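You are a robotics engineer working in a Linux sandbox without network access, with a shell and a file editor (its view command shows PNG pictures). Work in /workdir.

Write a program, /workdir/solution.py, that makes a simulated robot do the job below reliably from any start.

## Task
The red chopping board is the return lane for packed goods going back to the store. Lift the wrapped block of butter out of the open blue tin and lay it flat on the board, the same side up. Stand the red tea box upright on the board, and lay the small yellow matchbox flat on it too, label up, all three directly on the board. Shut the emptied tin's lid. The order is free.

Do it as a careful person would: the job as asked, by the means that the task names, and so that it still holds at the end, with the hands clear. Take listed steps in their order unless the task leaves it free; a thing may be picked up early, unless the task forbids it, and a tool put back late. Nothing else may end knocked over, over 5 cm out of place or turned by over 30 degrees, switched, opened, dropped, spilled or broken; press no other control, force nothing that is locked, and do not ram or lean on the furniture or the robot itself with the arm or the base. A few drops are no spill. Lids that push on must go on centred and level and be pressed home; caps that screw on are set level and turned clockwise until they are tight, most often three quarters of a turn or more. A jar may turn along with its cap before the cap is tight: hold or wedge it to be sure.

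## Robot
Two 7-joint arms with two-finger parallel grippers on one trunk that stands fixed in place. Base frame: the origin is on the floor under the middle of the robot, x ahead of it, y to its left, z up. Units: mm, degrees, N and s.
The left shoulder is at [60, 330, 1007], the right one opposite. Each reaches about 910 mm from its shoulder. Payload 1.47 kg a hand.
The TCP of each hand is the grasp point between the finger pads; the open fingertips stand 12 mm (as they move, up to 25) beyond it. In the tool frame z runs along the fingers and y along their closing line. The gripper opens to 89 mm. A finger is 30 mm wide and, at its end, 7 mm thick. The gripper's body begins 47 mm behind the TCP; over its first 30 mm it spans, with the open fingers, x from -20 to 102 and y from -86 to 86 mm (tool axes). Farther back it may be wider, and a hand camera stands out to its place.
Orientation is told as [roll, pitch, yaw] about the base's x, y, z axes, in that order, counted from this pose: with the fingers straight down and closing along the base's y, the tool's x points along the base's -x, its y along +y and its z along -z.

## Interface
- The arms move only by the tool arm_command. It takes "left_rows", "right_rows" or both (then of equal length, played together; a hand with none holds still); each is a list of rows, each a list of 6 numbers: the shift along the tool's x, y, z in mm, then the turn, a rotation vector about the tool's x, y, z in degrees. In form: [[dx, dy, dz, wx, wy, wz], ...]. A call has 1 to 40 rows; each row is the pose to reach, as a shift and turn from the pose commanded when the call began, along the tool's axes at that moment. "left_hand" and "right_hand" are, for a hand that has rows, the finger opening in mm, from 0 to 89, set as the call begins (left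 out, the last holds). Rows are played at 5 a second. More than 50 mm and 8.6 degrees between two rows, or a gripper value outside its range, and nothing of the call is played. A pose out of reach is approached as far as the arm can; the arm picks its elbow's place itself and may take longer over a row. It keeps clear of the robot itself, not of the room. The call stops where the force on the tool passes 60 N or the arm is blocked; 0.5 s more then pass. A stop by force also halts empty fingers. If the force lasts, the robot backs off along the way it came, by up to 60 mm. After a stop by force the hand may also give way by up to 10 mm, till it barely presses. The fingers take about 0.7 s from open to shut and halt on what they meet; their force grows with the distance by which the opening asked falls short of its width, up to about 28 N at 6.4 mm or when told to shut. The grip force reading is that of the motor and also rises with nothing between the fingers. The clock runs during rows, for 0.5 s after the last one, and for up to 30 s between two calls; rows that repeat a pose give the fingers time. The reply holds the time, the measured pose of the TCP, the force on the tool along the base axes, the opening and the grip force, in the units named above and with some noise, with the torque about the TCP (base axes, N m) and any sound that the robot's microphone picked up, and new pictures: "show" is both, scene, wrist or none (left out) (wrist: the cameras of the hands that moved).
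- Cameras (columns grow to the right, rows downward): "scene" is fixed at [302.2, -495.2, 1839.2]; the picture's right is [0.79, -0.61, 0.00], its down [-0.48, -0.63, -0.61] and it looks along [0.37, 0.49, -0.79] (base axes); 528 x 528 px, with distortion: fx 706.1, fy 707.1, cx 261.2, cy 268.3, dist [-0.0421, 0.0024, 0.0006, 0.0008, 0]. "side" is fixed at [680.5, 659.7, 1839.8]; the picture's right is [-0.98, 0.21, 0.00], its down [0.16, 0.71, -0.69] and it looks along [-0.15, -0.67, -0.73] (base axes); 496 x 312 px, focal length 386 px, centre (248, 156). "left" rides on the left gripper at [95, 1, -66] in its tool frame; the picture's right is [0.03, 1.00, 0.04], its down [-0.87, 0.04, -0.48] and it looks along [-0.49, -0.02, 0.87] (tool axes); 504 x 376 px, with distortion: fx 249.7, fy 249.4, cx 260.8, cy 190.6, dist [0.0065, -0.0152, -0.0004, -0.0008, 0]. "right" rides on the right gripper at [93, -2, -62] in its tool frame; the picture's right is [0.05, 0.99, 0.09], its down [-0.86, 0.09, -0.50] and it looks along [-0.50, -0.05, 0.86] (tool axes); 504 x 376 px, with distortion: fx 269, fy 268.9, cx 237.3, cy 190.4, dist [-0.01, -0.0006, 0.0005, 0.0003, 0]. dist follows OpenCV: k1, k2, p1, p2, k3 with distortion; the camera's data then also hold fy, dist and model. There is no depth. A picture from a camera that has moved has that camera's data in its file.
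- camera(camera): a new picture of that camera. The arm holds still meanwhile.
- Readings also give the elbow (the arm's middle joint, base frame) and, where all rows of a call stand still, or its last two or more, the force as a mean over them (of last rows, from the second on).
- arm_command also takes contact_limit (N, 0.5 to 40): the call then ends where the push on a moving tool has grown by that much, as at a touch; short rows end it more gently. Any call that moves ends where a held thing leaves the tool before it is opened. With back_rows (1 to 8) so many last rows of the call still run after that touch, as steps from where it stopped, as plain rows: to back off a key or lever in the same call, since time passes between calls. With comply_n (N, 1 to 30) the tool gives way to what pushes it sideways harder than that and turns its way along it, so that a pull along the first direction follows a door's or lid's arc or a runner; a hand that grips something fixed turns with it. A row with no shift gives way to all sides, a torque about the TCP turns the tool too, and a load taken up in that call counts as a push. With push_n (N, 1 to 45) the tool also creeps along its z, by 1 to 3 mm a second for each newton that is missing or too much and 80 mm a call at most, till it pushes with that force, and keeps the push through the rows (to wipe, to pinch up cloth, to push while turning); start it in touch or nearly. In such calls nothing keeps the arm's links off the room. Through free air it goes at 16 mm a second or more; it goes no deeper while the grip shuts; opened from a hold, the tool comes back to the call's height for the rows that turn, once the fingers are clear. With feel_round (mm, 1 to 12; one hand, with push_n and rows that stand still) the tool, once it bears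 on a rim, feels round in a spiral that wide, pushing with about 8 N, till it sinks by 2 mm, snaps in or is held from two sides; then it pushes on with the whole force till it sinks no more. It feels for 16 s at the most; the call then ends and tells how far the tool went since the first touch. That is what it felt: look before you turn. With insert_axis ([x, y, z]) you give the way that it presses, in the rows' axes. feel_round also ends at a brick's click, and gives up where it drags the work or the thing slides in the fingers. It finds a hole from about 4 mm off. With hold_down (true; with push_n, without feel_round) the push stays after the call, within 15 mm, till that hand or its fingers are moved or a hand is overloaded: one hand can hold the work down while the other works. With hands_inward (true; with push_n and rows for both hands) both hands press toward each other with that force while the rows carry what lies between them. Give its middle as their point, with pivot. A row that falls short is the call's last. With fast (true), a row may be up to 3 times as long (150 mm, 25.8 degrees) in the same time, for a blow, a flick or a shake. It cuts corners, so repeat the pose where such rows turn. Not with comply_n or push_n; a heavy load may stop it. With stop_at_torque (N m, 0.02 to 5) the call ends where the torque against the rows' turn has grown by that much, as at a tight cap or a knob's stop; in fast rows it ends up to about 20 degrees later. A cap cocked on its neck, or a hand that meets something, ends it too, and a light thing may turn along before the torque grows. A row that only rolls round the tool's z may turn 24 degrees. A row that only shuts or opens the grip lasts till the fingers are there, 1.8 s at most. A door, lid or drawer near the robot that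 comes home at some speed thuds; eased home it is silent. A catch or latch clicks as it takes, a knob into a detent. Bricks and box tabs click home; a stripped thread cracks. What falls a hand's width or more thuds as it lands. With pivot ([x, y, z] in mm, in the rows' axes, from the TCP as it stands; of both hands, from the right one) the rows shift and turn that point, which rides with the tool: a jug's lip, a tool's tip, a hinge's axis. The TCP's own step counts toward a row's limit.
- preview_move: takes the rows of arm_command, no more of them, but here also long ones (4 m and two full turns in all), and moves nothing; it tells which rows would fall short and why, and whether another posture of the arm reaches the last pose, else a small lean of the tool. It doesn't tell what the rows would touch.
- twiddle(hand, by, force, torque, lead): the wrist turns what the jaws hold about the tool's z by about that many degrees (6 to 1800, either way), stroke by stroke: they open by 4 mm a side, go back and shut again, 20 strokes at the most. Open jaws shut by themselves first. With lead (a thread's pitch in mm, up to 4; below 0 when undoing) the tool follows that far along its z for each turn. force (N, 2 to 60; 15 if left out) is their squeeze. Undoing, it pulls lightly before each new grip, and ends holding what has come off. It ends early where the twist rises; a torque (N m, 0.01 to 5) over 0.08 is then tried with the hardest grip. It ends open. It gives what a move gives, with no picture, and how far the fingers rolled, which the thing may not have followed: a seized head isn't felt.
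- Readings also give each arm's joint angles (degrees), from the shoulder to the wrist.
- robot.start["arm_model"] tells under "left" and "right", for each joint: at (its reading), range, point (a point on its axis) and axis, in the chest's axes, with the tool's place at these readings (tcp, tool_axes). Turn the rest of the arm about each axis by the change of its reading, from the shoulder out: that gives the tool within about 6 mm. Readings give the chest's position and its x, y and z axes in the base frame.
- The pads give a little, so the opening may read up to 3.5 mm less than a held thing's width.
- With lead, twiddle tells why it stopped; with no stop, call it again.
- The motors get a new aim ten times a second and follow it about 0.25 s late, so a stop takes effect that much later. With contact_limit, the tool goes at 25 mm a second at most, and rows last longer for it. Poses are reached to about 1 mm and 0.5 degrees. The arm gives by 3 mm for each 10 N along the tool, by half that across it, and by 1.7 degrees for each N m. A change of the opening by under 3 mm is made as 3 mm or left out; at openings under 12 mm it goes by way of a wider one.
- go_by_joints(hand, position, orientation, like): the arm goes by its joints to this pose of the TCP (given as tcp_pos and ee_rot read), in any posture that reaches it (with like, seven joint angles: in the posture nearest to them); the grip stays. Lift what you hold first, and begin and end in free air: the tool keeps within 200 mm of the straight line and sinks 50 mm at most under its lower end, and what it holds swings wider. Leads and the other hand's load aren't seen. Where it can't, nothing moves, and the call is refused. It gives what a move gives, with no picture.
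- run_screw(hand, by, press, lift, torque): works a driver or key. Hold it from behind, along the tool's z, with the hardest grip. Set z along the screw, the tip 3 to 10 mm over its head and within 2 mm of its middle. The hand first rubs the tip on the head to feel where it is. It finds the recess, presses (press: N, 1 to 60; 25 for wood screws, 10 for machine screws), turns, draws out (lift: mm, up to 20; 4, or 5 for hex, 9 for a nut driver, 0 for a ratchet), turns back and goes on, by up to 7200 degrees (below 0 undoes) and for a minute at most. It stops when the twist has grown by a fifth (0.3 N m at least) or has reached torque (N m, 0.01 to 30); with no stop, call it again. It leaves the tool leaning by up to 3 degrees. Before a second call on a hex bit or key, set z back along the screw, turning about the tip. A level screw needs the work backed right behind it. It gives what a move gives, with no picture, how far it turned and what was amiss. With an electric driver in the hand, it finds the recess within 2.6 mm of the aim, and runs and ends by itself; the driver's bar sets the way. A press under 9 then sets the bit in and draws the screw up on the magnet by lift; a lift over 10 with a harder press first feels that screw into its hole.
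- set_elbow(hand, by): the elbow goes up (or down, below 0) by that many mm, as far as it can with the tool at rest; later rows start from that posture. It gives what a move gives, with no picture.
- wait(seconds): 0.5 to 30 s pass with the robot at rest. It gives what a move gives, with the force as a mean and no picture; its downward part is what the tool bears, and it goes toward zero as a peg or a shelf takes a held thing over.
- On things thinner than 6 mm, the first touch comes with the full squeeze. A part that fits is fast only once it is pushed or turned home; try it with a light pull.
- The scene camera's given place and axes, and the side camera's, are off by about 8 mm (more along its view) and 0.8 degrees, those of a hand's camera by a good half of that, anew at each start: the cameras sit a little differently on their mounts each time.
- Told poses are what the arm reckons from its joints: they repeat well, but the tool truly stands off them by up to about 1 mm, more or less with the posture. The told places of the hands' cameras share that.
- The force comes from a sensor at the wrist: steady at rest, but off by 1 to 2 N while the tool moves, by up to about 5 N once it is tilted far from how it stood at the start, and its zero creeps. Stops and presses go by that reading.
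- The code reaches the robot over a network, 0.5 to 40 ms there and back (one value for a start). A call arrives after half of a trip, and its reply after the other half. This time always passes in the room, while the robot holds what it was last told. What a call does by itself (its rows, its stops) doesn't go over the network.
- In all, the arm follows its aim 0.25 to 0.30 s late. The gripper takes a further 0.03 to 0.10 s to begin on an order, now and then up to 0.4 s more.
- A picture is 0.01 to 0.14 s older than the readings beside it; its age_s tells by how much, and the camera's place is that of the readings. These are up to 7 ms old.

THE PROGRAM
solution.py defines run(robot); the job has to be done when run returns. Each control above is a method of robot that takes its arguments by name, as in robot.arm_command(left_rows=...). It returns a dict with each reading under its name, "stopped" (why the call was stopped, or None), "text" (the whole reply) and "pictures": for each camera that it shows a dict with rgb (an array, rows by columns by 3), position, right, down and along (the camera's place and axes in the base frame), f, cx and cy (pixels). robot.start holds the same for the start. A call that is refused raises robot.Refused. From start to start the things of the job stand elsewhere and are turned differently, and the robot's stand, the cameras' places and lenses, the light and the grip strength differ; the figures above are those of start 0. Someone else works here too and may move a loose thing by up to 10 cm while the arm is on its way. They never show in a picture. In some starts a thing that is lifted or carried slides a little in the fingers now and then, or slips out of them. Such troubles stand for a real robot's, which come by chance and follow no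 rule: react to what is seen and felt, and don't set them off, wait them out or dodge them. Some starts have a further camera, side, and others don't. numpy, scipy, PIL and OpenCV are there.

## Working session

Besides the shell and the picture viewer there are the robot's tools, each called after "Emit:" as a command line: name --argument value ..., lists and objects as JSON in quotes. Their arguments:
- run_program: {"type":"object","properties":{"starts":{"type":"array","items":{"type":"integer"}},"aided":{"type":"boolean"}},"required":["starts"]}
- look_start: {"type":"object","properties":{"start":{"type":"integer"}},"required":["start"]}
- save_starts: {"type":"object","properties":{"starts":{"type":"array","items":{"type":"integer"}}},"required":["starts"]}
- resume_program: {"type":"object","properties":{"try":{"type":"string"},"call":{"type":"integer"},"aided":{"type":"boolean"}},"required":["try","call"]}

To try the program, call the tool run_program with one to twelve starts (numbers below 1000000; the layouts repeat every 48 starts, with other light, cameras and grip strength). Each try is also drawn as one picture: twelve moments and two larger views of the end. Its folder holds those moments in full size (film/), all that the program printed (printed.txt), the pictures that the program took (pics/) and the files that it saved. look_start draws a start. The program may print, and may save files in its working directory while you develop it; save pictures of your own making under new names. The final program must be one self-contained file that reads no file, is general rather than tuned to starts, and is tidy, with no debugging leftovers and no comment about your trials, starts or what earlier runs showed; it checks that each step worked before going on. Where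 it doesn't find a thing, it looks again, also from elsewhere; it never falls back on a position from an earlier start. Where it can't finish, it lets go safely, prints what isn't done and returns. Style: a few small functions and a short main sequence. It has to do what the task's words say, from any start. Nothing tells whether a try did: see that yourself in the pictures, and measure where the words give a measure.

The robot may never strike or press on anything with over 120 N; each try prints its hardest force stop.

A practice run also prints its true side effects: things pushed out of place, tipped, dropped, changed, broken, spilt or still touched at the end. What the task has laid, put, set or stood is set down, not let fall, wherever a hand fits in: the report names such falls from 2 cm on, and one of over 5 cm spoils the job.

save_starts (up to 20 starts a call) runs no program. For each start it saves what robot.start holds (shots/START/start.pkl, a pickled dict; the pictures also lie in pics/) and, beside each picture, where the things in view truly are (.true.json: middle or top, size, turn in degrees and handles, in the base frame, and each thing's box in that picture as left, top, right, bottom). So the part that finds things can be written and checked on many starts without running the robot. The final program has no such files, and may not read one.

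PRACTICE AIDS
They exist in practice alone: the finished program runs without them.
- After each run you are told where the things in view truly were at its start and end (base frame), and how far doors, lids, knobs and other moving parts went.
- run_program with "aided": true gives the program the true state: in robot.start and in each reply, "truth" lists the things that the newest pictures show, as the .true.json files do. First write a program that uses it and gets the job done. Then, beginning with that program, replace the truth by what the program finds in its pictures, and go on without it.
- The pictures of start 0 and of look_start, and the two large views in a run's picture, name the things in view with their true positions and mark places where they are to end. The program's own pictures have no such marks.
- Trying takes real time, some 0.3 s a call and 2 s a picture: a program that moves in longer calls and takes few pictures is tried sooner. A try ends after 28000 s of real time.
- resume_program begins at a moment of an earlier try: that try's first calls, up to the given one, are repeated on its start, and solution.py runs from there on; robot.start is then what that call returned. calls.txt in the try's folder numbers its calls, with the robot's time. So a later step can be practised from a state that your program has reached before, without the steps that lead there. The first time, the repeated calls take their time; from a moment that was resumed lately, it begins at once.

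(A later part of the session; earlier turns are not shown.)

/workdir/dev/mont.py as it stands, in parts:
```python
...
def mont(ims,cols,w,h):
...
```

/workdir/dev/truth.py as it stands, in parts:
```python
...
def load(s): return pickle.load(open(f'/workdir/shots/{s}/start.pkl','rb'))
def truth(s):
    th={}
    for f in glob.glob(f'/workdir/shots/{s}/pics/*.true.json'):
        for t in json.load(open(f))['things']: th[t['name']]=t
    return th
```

```bash
cd /workdir; ls; ls dev runs shots | head -120; cat dev/lib.py; cat dev/cam.py; cat dev/truth.py
```

```text
dev
pics
runs
shots
solution.py
start0
dev:
a.png
cam.py
e1.py
e2.py
e3.py
e4.py
e5.py
e6.py
e7.py
lib.py
m0.png
m1.png
m2.png
mont.py
out.sh
show.py
truth.py

runs:
003_start0
004_start0
005_start0
006_start20
006_start3
007_start20
007_start3
008_start31
009_start11
010_start25
011_start25
012_start0
012_start10
012_start23
012_start27

shots:
0
1
10
11
12
13
14
15
16
17
18
19
2
20
21
22
23
24
25
26
27
28
29
3
30
31
32
33
34
35
4
5
6
7
8
9
import numpy as np, pickle, cv2
from scipy.spatial.transform import Rotation as Rot
np.set_printoptions(precision=1,suppress=True,linewidth=200)
R0=np.diag([-1.,1,-1])
def rpy(R): return Rot.from_matrix(R@R0).as_euler('xyz',degrees=True).tolist()
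def ori(r,p,y): return Rot.from_euler('xyz',[r,p,y],degrees=True).as_matrix()@R0
def Rz(a): return Rot.from_euler('z',a,degrees=True).as_matrix()
class H:
    def __init__(s,robot,hand): s.robot=robot; s.h=hand; s.K={}; s.r=robot.start; s.log=[]
    @property
    def r(s): return s._r
    @r.setter
    def r(s,v):
        s._r=v
        for t in v.get('truth',[]): s.K[t['name']]=t
    @property
    def p(s): return np.array(s.r[s.h+'_tcp_pos'])
    @property
    def R(s): return ori(*s.r[s.h+'_ee_rot'])
    def T(s,name): return s.K[name]
    def st(s,tag=''):
        r=s.r;h=s.h
        print(tag,'t',r['time_s'],'p',s.p,r[h+'_ee_rot'],'F',r.get(h+'_mean force',r[h+'_ft_force']),'T',r[h+'_wrist_torque'],'w',r[h+'_grip_width'],r[h+'_gripper_force'],'stop',(r['stopped'] or '')[:70])
        extra=[k for k in r if not k.startswith(('left_','right_','chest','time','text','stopped','truth','pictures','arm_model','left joints','right joints'))]
        if extra: print('    ',{k:r[k] for k in extra})
    def tr(s,*names):
        print('      ',*[(t['name'],t.get('pivot',t['centre']),t.get('yaw',t.get('axis')),t.get('tilt',t.get('now'))) for t in s.r['truth'] if t['name'] in names])
    def move(s,p=None,R=None,step=30,turn=7,w=None,hold=0,**kw):
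        p=s.p if p is None else np.array(p,float); R=s.R if R is None else R
        d=s.R.T@(p-s.p); v=Rot.from_matrix(s.R.T@R).as_rotvec(degrees=True)
        n=int(min(40-hold,max(1,np.ceil(np.linalg.norm(d)/step),np.ceil(np.linalg.norm(v)/turn))))
        rows=[(np.r_[d,v]*(i+1)/n).tolist() for i in range(n)]; rows+=[rows[-1]]*hold
        if w is not None: kw[s.h+'_hand']=w
        s.r=s.robot.arm_command(**{s.h+'_rows':rows},**kw); return s.r
    def grip(s,w,n=4,**kw):
        s.r=s.robot.arm_command(**{s.h+'_rows':[[0]*6]*n,s.h+'_hand':w},**kw)
    def go(s,p,R,**kw):
        s.r=s.robot.go_by_joints(hand=s.h,position=list(map(float,p)),orientation=rpy(R),**kw)
    def wait(s,t=0.5): s.r=s.robot.wait(seconds=t)
    def pic(s,tag,cam=None):
        r=s.robot.camera(camera=cam or s.h); s.log.append((tag,r['pictures'][cam or s.h],r.get('truth'),s.p,s.R)); pickle.dump(s.log,open('log.pkl','wb'))
        if 'truth' in r: s.r=dict(s.r,truth=r['truth'])
def tin(h):
    L=h.T('pantry tin lid'); a=np.array(L['axis']); a/=np.linalg.norm(a); n=np.array([a[1],-a[0],0]); c=np.array(L['pivot'])-65*n; c[2]-=2
    return c,n,a,np.degrees(np.arctan2(n[1],n[0]))
Z=np.array([0,0,1.])
def unit(a): return np.array([np.cos(np.radians(a)),np.sin(np.radians(a)),0])
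def frame(az,lean,spin=0):
    n=unit(az); s,c=np.sin(np.radians(lean)),np.cos(np.radians(lean))
    z=n*s-Z*c; x=n*c+Z*s
    return np.c_[x,np.cross(z,x),z]@Rz(spin)
def lidpt(h,ang,r,off=0):
    c,n,a,yaw=tin(h); t=np.radians(ang)
    return c+65*n+2*Z+r*(-n*np.cos(t)+Z*np.sin(t))+off*(n*np.sin(t)+Z*np.cos(t))
import numpy as np, cv2
from scipy.spatial.transform import Rotation as Rot
R0=np.diag([-1.,1,-1])
def ori(r,p,y): return Rot.from_euler('xyz',[r,p,y],degrees=True).as_matrix()@R0
def proj(c,P):
    P=np.asarray(P,float); M=np.array([c['right'],c['down'],c['along']]); q=(P-c['position'])@M.T
    x,y=q[...,0]/q[...,2],q[...,1]/q[...,2]
    k1,k2,p1,p2,k3=c.get('dist',[0]*5); r=x*x+y*y; g=1+k1*r+k2*r*r+k3*r**3
    return np.stack([c['f']*(x*g+2*p1*x*y+p2*(r+2*x*x))+c['cx'],c.get('fy',c['f'])*(y*g+p1*(r+2*y*y)+2*p2*x*y)+c['cy']],-1)
def ortho(c,o,u,v,ur,vr,s=4,grid=20,gamma=0.6):
    U,V=np.meshgrid(np.arange(ur[0],ur[1],1/s),np.arange(vr[0],vr[1],1/s))
    px=proj(c,o+U[...,None]*u+V[...,None]*v).astype(np.float32)
    im=cv2.remap(np.ascontiguousarray(c['rgb'][...,::-1]),px[...,0],px[...,1],cv2.INTER_CUBIC)
    im=(255*(im/255.)**gamma).astype(np.uint8)
    if grid:
      ov=im.copy()
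      for a in range(int(np.ceil(ur[0]/grid))*grid,ur[1],grid):
        x=int((a-ur[0])*s); cv2.line(ov,(x,0),(x,im.shape[0]),(0,255,0),1); cv2.putText(im,str(a),(x+1,12),0,0.4,(0,255,255),1)
      for a in range(int(np.ceil(vr[0]/grid))*grid,vr[1],grid):
        y=int((a-vr[0])*s); cv2.line(ov,(0,y),(im.shape[1],y),(0,255,0),1); cv2.putText(im,str(a),(0,y-2),0,0.4,(0,255,255),1)
      im=cv2.addWeighted(im,.75,ov,.25,0)
    return im
import json,glob,pickle,numpy as np
def load(s): return pickle.load(open(f'/workdir/shots/{s}/start.pkl','rb'))
def truth(s):
    th={}
    for f in glob.glob(f'/workdir/shots/{s}/pics/*.true.json'):
        for t in json.load(open(f))['things']: th[t['name']]=t
    return th
```

View /workdir/start0/pics/000_scene.png

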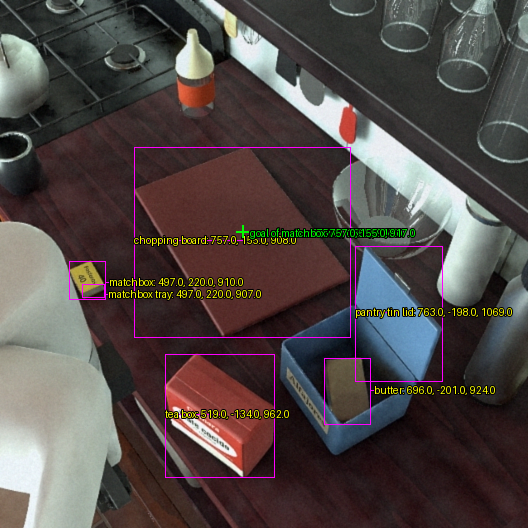

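```bash
cd /workdir; cat dev/mont.py; cat dev/show.py; cat dev/out.sh; cat dev/e7.py; python3 -c "
import json
d=json.load(open('shots/3/pics/'+sorted(__import__('os').listdir('shots/3/pics'))[0]))
print(d)
"; ls shots/3/pics; python3 - <<'E'
import sys; sys.path.insert(0,'dev')
from truth import *
for k,v in truth(3).items(): print(v)
s=load(3); print([k for k in s])
E
```

```text
import pickle,sys,cv2,numpy as np
def load(s): return pickle.load(open(f'/workdir/shots/{s}/start.pkl','rb'))
def mont(ims,cols,w,h):
    rows=(len(ims)+cols-1)//cols
    M=np.zeros((rows*h,cols*w,3),np.uint8)
    for i,(n,im) in enumerate(ims):
        s=min(w/im.shape[1],h/im.shape[0])
        im=cv2.resize(im,None,fx=s,fy=s,interpolation=cv2.INTER_AREA if s<1 else cv2.INTER_CUBIC)
        im=im[:h,:w].copy()
        cv2.putText(im,str(n),(4,18),0,0.6,(0,255,0),2)
        M[i//cols*h:i//cols*h+im.shape[0],i%cols*w:i%cols*w+im.shape[1]]=im
    return M
if __name__=='__main__':
    cam=sys.argv[1]; a,b=int(sys.argv[2]),int(sys.argv[3])
    ims=[(s,load(s)['pictures'][cam]['rgb'][...,::-1]) for s in range(a,b) if cam in load(s)['pictures']]
    cv2.imwrite(sys.argv[4],mont(ims,4,480,480 if cam=='scene' else 360))
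import sys,pickle,cv2,numpy as np
from mont import mont
log=pickle.load(open(sys.argv[1],'rb'))
sel=[int(a) for a in sys.argv[2:]] or range(len(log))
cv2.imwrite('/workdir/dev/a.png',mont([(f'{i}{log[i][0]}',log[i][1]['rgb'][...,::-1]) for i in sel],3,600,450))
#!/bin/bash
d=$(ls -d /workdir/runs/*_start$1 | tail -1); cut -c1-${2:-170} $d/printed.txt
def run(robot):
    t=next(t for t in robot.start['truth'] if t['name']=='tea box'); hand='left' if t['centre'][1]>0 else 'right'
    g=H(robot,hand); p=np.array(t['centre']); y=(t['yaw']+90)%180-90; dz=60-35+18
    g.go(p*[1,1,0]+Z*1200-[100,0,0],frame(0,30),like=[10,20,0,80,0,120,0])
    g.move(p+Z*(dz+70),frame(y,20)); g.pic('a','scene');g.pic('a'); t=g.T('tea box'); p=np.array(t['centre'])+Z*dz; R=frame((t['yaw']+90)%180-90,20); g.move(p+Z*70,R)
    g.move(p,R,step=5,contact_limit=3); g.wait(); f0=g.r[hand+'_mean force'][2]
    for w in np.arange(69,62,-0.5):
        g.grip(76,2); g.grip(float(w),5); r=g.r; o=[w,r[hand+'_grip_width'],r[hand+'_gripper_force'],r.get('heard')]
        if w in (68,67): g.move(p+Z*6,R,step=3,hold=3); o+=['lift %.1f'%(g.r[hand+'_mean force'][2]-f0),g.r[hand+'_gripper_force']]; g.move(p,R,step=2)
        print(*o,end=' | ')
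        if r.get('heard'): break
    g.grip(89); g.move(p+Z*70)
{'position': [376.5, 62.6, 1306.6], 'right': [0.0221, 0.9996, -0.0198], 'down': [0.8273, -0.0071, 0.5617], 'along': [0.5613, -0.0287, -0.8271], 'f': 274.4, 'cx': 263.5, 'cy': 181.4, 'fy': 274.2, 'dist': [-0.0005, 0.0017, -0.0001, -0.0005, 0], 'model': 'radial', 'age_s': 0.029}
000_left.json
000_left.png
000_left.true.json
000_right.json
000_right.png
000_right.true.json
000_scene.json
000_scene.png
000_scene.true.json
000_side.json
000_side.png
000_side.true.json
{'name': 'butter', 'centre': [682.0, -317.0, 917.0], 'size': [100.0, 55.0, 36.0], 'yaw': -117.0, 'tilt': 0, 'foot_top_z': [899.0, 935.0], 'box': [25, 203, 70, 225]}
{'name': 'chopping board', 'centre': [768.0, -11.0, 901.0], 'size': [240.0, 360.0, 12.0], 'yaw': -178.0, 'tilt': 0, 'foot_top_z': [895.0, 907.0], 'box': [127, 181, 328, 275]}
{'name': 'tea box', 'centre': [539.0, -27.0, 955.0], 'size': [140.0, 70.0, 120.0], 'yaw': 95.0, 'tilt': 0, 'foot_top_z': [895.0, 1015.0], 'box': [134, 102, 257, 187]}
{'name': 'matchbox', 'centre': [587.0, 218.0, 903.0], 'size': [55.0, 38.0, 16.0], 'yaw': 4.0, 'tilt': 0, 'foot_top_z': [895.0, 911.0], 'box': [351, 136, 381, 172]}
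{'name': 'pantry tin lid', 'centre': [743.0, -305.0, 1062.0], 'handles': [[730.0, -306.0, 1134.0]], 'moves': 'turns', 'axis': [-0.13, 0.99, 0.0], 'pivot': [752.0, -303.0, 997.0], 'now': 79.6, 'shut_open': [0.0, 105.0], 'box': [0, 264, 73, 336]}
{'name': 'matchbox tray', 'centre': [587.0, 218.0, 901.0], 'moves': 'slides', 'axis': [1.0, 0.07, 0.0], 'now': 0.0, 'shut_open': [0.0, 38.0], 'box': [355, 137, 379, 142]}
{'name': 'mate cup', 'centre': [529.0, 329.0, 943.0], 'size': [86.0, 82.0, 95.0], 'yaw': -138.0, 'tilt': 0, 'foot_top_z': [895.0, 990.0], 'box': [424, 96, 520, 171]}
{'name': 'coffee cup', 'centre': [833.0, 153.0, 1390.0], 'size': [94.0, 67.0, 60.0], 'yaw': -152.0, 'tilt': 0, 'foot_top_z': [1360.0, 1420.0]}
['stopped', 'text', 'time_s', 'left_tcp_pos', 'left_ee_rot', 'left_ft_force', 'left_wrist_torque', 'left_grip_width', 'left_gripper_force', 'left_joint angles', 'left_elbow', 'right_tcp_pos', 'right_ee_rot', 'right_ft_force', 'right_wrist_torque', 'right_grip_width', 'right_gripper_force', 'right_joint angles', 'right_elbow', 'chest position', 'chest axes', 'pictures', 'arm_model']
```

View /workdir/dev/m0.png

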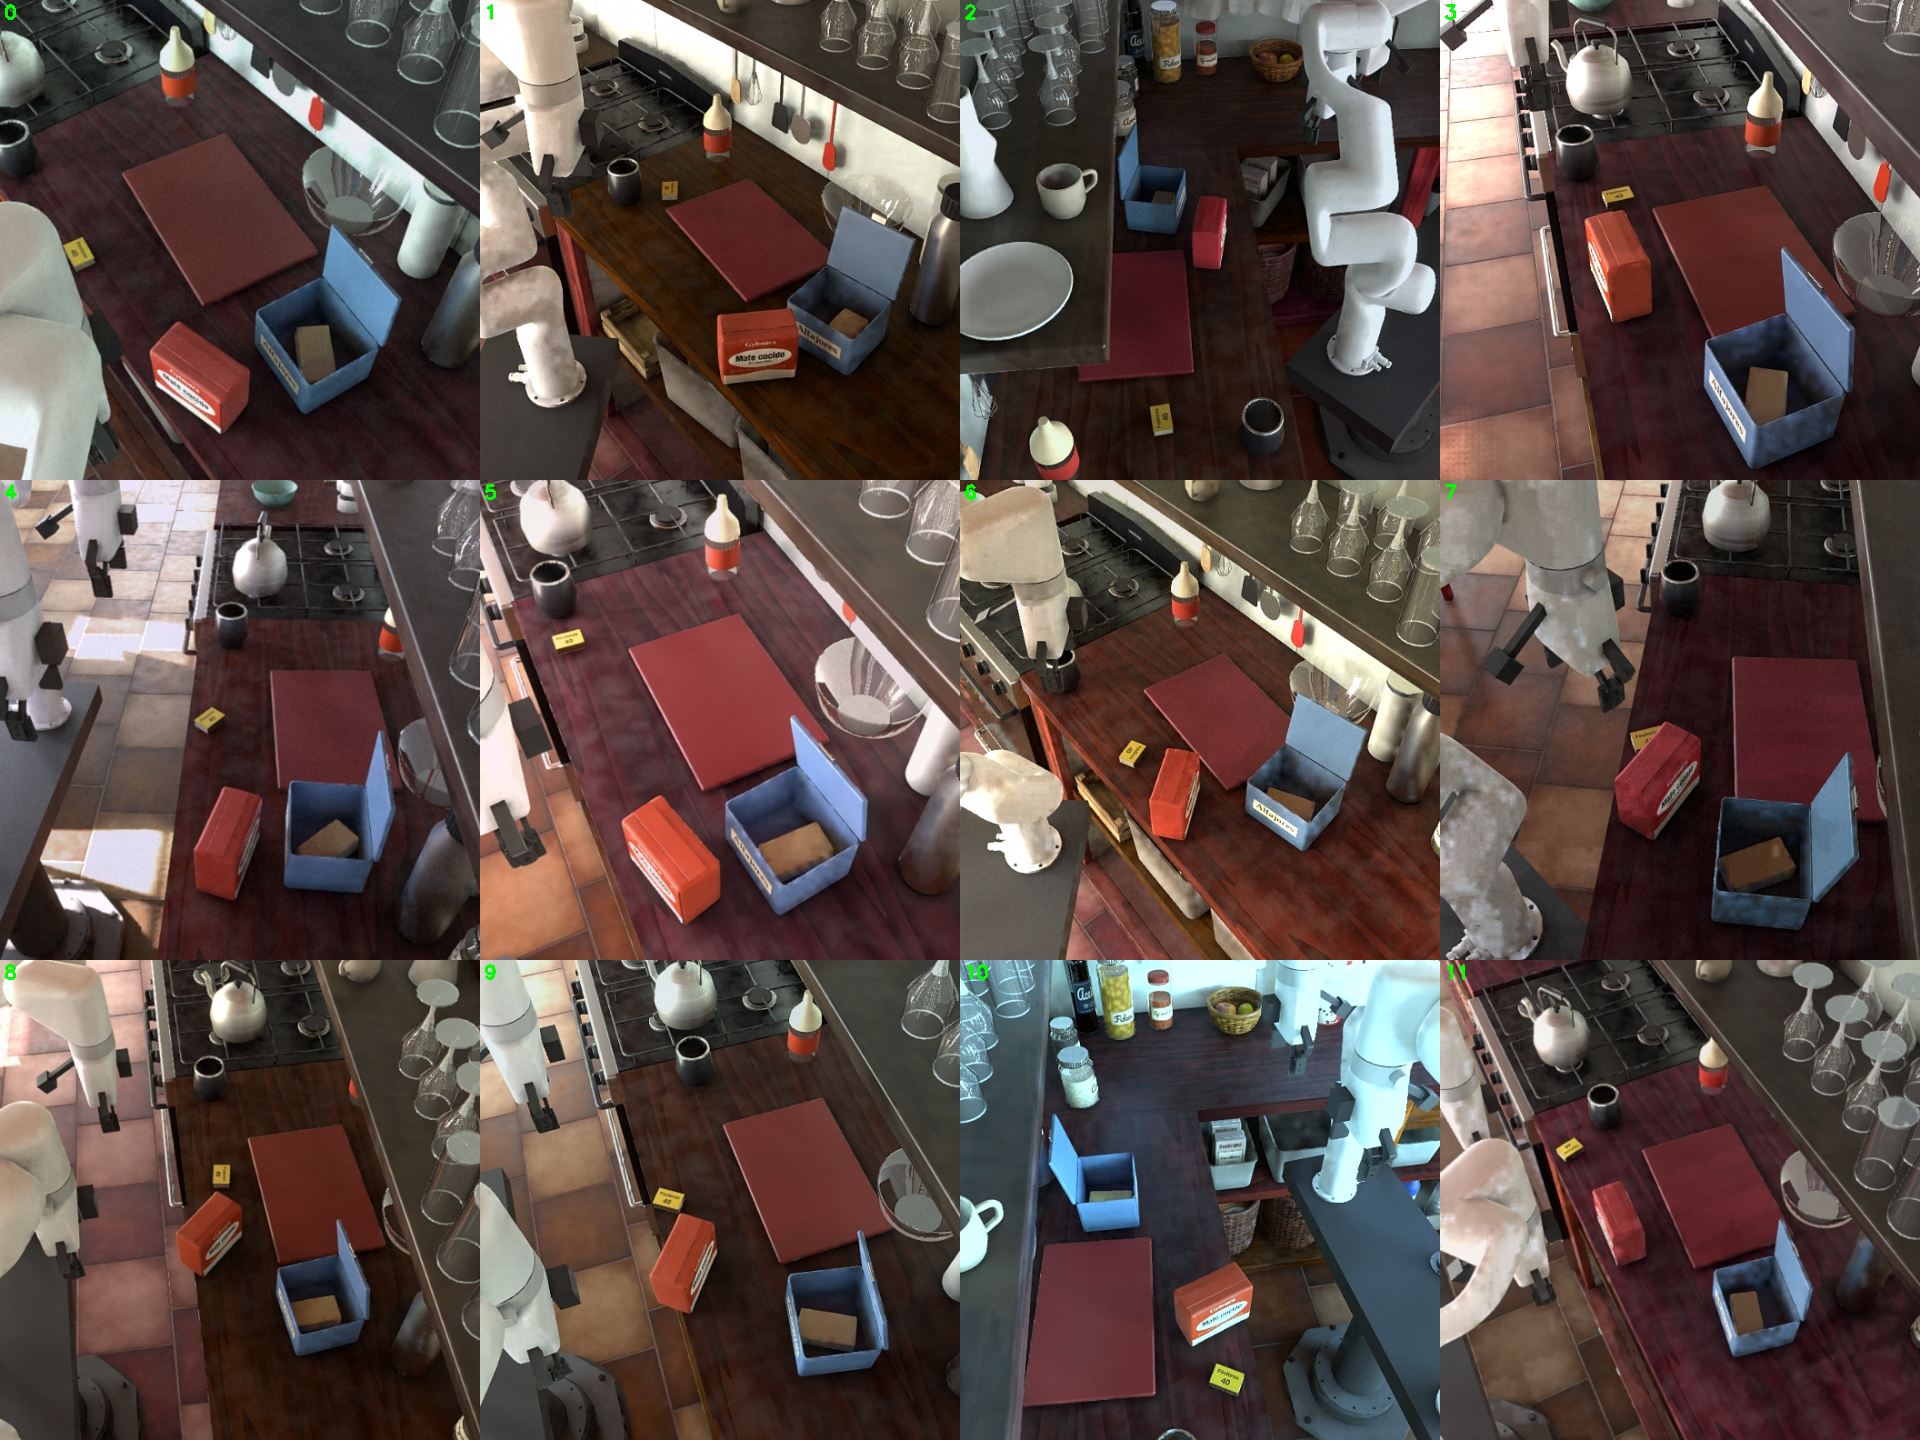

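```bash
cd /workdir; cat > dev/stats.py <<'E'
import sys; sys.path.insert(0,'/workdir/dev')
from truth import *
np.set_printoptions(precision=0,suppress=True,linewidth=200)
def U(a): return np.array([np.cos(np.radians(a)),np.sin(np.radians(a)),0])
def wrap(a,m=360): return (a+m/2)%m-m/2
def layout(s):
    t=truth(s); L=t['pantry tin lid']; a=np.array(L['axis']); a/=np.linalg.norm(a); n=np.array([a[1],-a[0],0]); c=np.array(L['pivot'])-65*n; c[2]-=2
    return t,c,np.degrees(np.arctan2(n[1],n[0])),L['now']
if __name__=='__main__':
  for s in range(36):
    try: t,c,yaw,lid=layout(s); B=t['chopping board']
    except KeyError: print(s,'missing'); continue
    by=wrap(B['yaw'],180); n=U(by); a=U(by+90); F=lambda p:np.array([np.dot(p,n),np.dot(p,a)])
    sh=[np.array([60,330,0]),np.array([60,-330,0])]
    d=lambda p:[int(np.hypot(*(np.array(p)-q)[:2])) for q in sh]
    b=np.array(B['centre']); corner=b-75*n-115*a
    bt=t.get('butter'); rel=np.array(bt['centre'])-c if bt else np.zeros(3)
    print('%2d by%4d tin%4d lid%4d'%(s,by,yaw-by,lid),'B',F(b),'T',F(c),'dT',d(c),'dC',d(corner),'tea',F(t['tea box']['centre']) if 'tea box' in t else '', 'mb',F(t['matchbox']['centre']) if 'matchbox' in t else '','cup',F(t['mate cup']['centre']) if 'mate cup' in t else '', 'bt',np.array([rel@U(yaw),rel@U(yaw+90),wrap(bt['yaw']-yaw,180)]) if bt else '')
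E
python3 dev/stats.py
```

```text
 0 by  -8 tin   1 lid  88 B [728. 259.] T [717. -92.] dT [823, 652] dC [667, 716] tea [533. -60.] mb [462. 287.] cup  bt [ -0. -10.  62.]
 1 by  37 tin  16 lid 103 B [749. 262.] T [728. -81.] dT [571, 905] dC [434, 937] tea [558. -62.] mb [673. 504.] cup  bt [ -3. -16.   1.]
 2 by  47 tin -14 lid  87 B [797. 131.] T [ 742. -200.] dT [597, 944] dC [469, 965] tea [613. -52.] mb [745. 413.] cup  bt [-13.   1.  89.]
 3 by   2 tin   5 lid  79 B [767. -38.] T [ 676. -335.] dT [897, 627] dC [784, 668] tea [538. -46.] mb [594. 197.] cup [540. 310.] bt [-6. -5. 56.]
 4 by   5 tin  -4 lid  88 B [790. 118.] T [ 741. -197.] dT [834, 722] dC [704, 762] tea [ 578. -218.] mb [532. 126.] cup  bt [ 5. -7. 43.]
 5 by  -4 tin   6 lid  78 B [721. 155.] T [ 672. -178.] dT [815, 607] dC [676, 670] tea [ 506. -141.] mb [501. 401.] cup  bt [  5. -13.  -7.]
 6 by  35 tin  15 lid  99 B [742. 207.] T [707. -83.] dT [566, 875] dC [451, 899] tea [509.  47.] mb [504. 225.] cup  bt [-16.   2. -72.]
7 missing
 8 by  -1 tin   4 lid  81 B [766. 157.] T [ 697. -153.] dT [804, 655] dC [699, 727] tea [510.  45.] mb [564. 233.] cup  bt [-8. -5. -3.]
 9 by  -1 tin -11 lid  77 B [803. 104.] T [ 718. -225.] dT [866, 660] dC [755, 734] tea [511. -44.] mb [520. 129.] cup  bt [ -5.  -4. -18.]
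10 by -10 tin   2 lid 100 B [762. 138.] T [ 735. -153.] dT [881, 639] dC [752, 662] tea [522. 171.] mb [508. 301.] cup  bt [-1. 14. -7.]
11 by  -7 tin  -5 lid  87 B [802. 180.] T [ 758. -144.] dT [880, 681] dC [757, 736] tea [561. 134.] mb [515. 421.] cup  bt [-16.  -7.  82.]
12 by  -5 tin  14 lid  80 B [719. 288.] T [718. -52.] dT [788, 685] dC [633, 744] tea [541.  22.] mb [420. 332.] cup  bt [ 2. 17. -5.]
13 by -12 tin  19 lid  81 B [724. 190.] T [ 716. -113.] dT [852, 620] dC [708, 648] tea [535. -49.] mb [471. 340.] cup  bt [ -5. -16. -36.]
14 by -50 tin   7 lid  93 B [734. 321.] T [720.  10.] dT [966, 463] dC [875, 523] tea [514. 288.] mb [475. 398.] cup  bt [  7.  14. -65.]
15 by  -6 tin   2 lid  91 B [719. 195.] T [ 678. -120.] dT [795, 618] dC [668, 680] tea [479.  31.] mb [515. 290.] cup  bt [  6. -22.  -2.]
16 by   2 tin  -2 lid  81 B [779. 117.] T [ 724. -199.] dT [838, 688] dC [711, 735] tea [ 523. -149.] mb [494. 321.] cup  bt [ -5. -14. -28.]
17 by   5 tin -14 lid  97 B [676. 137.] T [ 689. -276.] dT [848, 660] dC [595, 672] tea [ 506. -201.] mb [498. 257.] cup  bt [-3. 16. 34.]
18 by   6 tin -23 lid  79 B [793.  50.] T [ 705. -296.] dT [868, 680] dC [733, 743] tea [ 549. -181.] mb [530. 273.] cup  bt [ -0.  11. -76.]
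19 by -33 tin  -4 lid 103 B [805.  92.] T [ 706. -210.] dT [983, 476] dC [921, 546] tea [533. -21.] mb [638. 341.] cup  bt [12. 17. 80.]
20 by -13 tin  18 lid  97 B [721. 257.] T [685. -85.] dT [816, 595] dC [689, 682] tea [501. 129.] mb [610. 565.] cup  bt [ -8.   7. -50.]
21 by -12 tin  12 lid  99 B [677. 332.] T [685.   1.] dT [770, 638] dC [623, 709] tea [530. -58.] mb [453. 504.] cup  bt [  1. -12. -29.]
22 by   8 tin   4 lid  88 B [764.  99.] T [ 669. -250.] dT [800, 661] dC [673, 747] tea [510. -26.] mb [580. 137.] cup  bt [ -2.  12. -53.]
23 by  -4 tin   9 lid  85 B [738. 224.] T [ 720. -112.] dT [815, 671] dC [665, 724] tea [540. -37.] mb [511. 337.] cup  bt [ -8. -13.  61.]
24 by -13 tin  -8 lid  85 B [744. 241.] T [716. -69.] dT [836, 630] dC [715, 690] tea [489.  34.] mb [476. 461.] cup  bt [-4. 17. 21.]
25 by -17 tin  -2 lid 104 B [757. 220.] T [759. -70.] dT [894, 647] dC [756, 664] tea [510. 339.] mb [627. 440.] cup  bt [  0.  -1. -43.]
26 by   2 tin   4 lid 102 B [783.  49.] T [ 701. -252.] dT [855, 657] dC [748, 711] tea [ 538. -196.] mb [516.  15.] cup  bt [ 1. -1.  1.]
27 by   6 tin   7 lid 102 B [767. 105.] T [ 674. -192.] dT [774, 663] dC [683, 741] tea [534.  85.] mb [601. 337.] cup  bt [ 0. -0. 25.]
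28 by   2 tin  10 lid  85 B [755.  78.] T [ 679. -268.] dT [851, 634] dC [709, 697] tea [561. -68.] mb [520.  64.] cup  bt [  8. -15. -78.]
29 by -19 tin  17 lid  80 B [749. 354.] T [803.  36.] dT [903, 718] dC [730, 736] tea [569. 104.] mb [562. 247.] cup  bt [ -3.  15. -58.]
30 by   1 tin  -3 lid  96 B [794.  41.] T [ 750. -293.] dT [924, 696] dC [767, 712] tea [581.  -5.] mb [555. 206.] cup  bt [ 1. 10. 11.]
31 by -58 tin   2 lid  79 B [734. 325.] T [750. -20.] dT [1028, 450] dC [907, 482] tea [576.  65.] mb [437. 371.] cup  bt [-19.   5.  89.]
32 by   3 tin   1 lid  85 B [734. 207.] T [ 679. -126.] dT [752, 668] dC [627, 748] tea [529. -78.] mb [425. 494.] cup  bt [ -1. -16. -52.]
33 by  -7 tin  16 lid  85 B [641. 333.] T [747. -57.] dT [826, 698] dC [559, 711] tea [591.  24.] mb [385. 517.] cup  bt [ -4.  14. -10.]
34 by   0 tin   1 lid  98 B [752. 123.] T [ 666. -168.] dT [784, 627] dC [695, 703] tea [495.  17.] mb [510. 336.] cup  bt [  3. -20.   4.]
35 by  13 tin  -5 lid  97 B [779. -10.] T [ 702. -307.] dT [838, 718] dC [716, 749] tea [537. 103.] mb [577. 257.] cup  bt [-16.   7.  71.]
```

```bash
cd /workdir; python3 - <<'E'
import sys; sys.path.insert(0,'dev')
from mont import *
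ims=[]
for s in (1,4,10,17,22,29):
    for c in ('left','right'): ims.append((f'{s}{c}',load(s)['pictures'][c]['rgb'][...,::-1]))
cv2.imwrite('dev/a.png',mont(ims,4,440,330))
E
```

```text
(no output)
```

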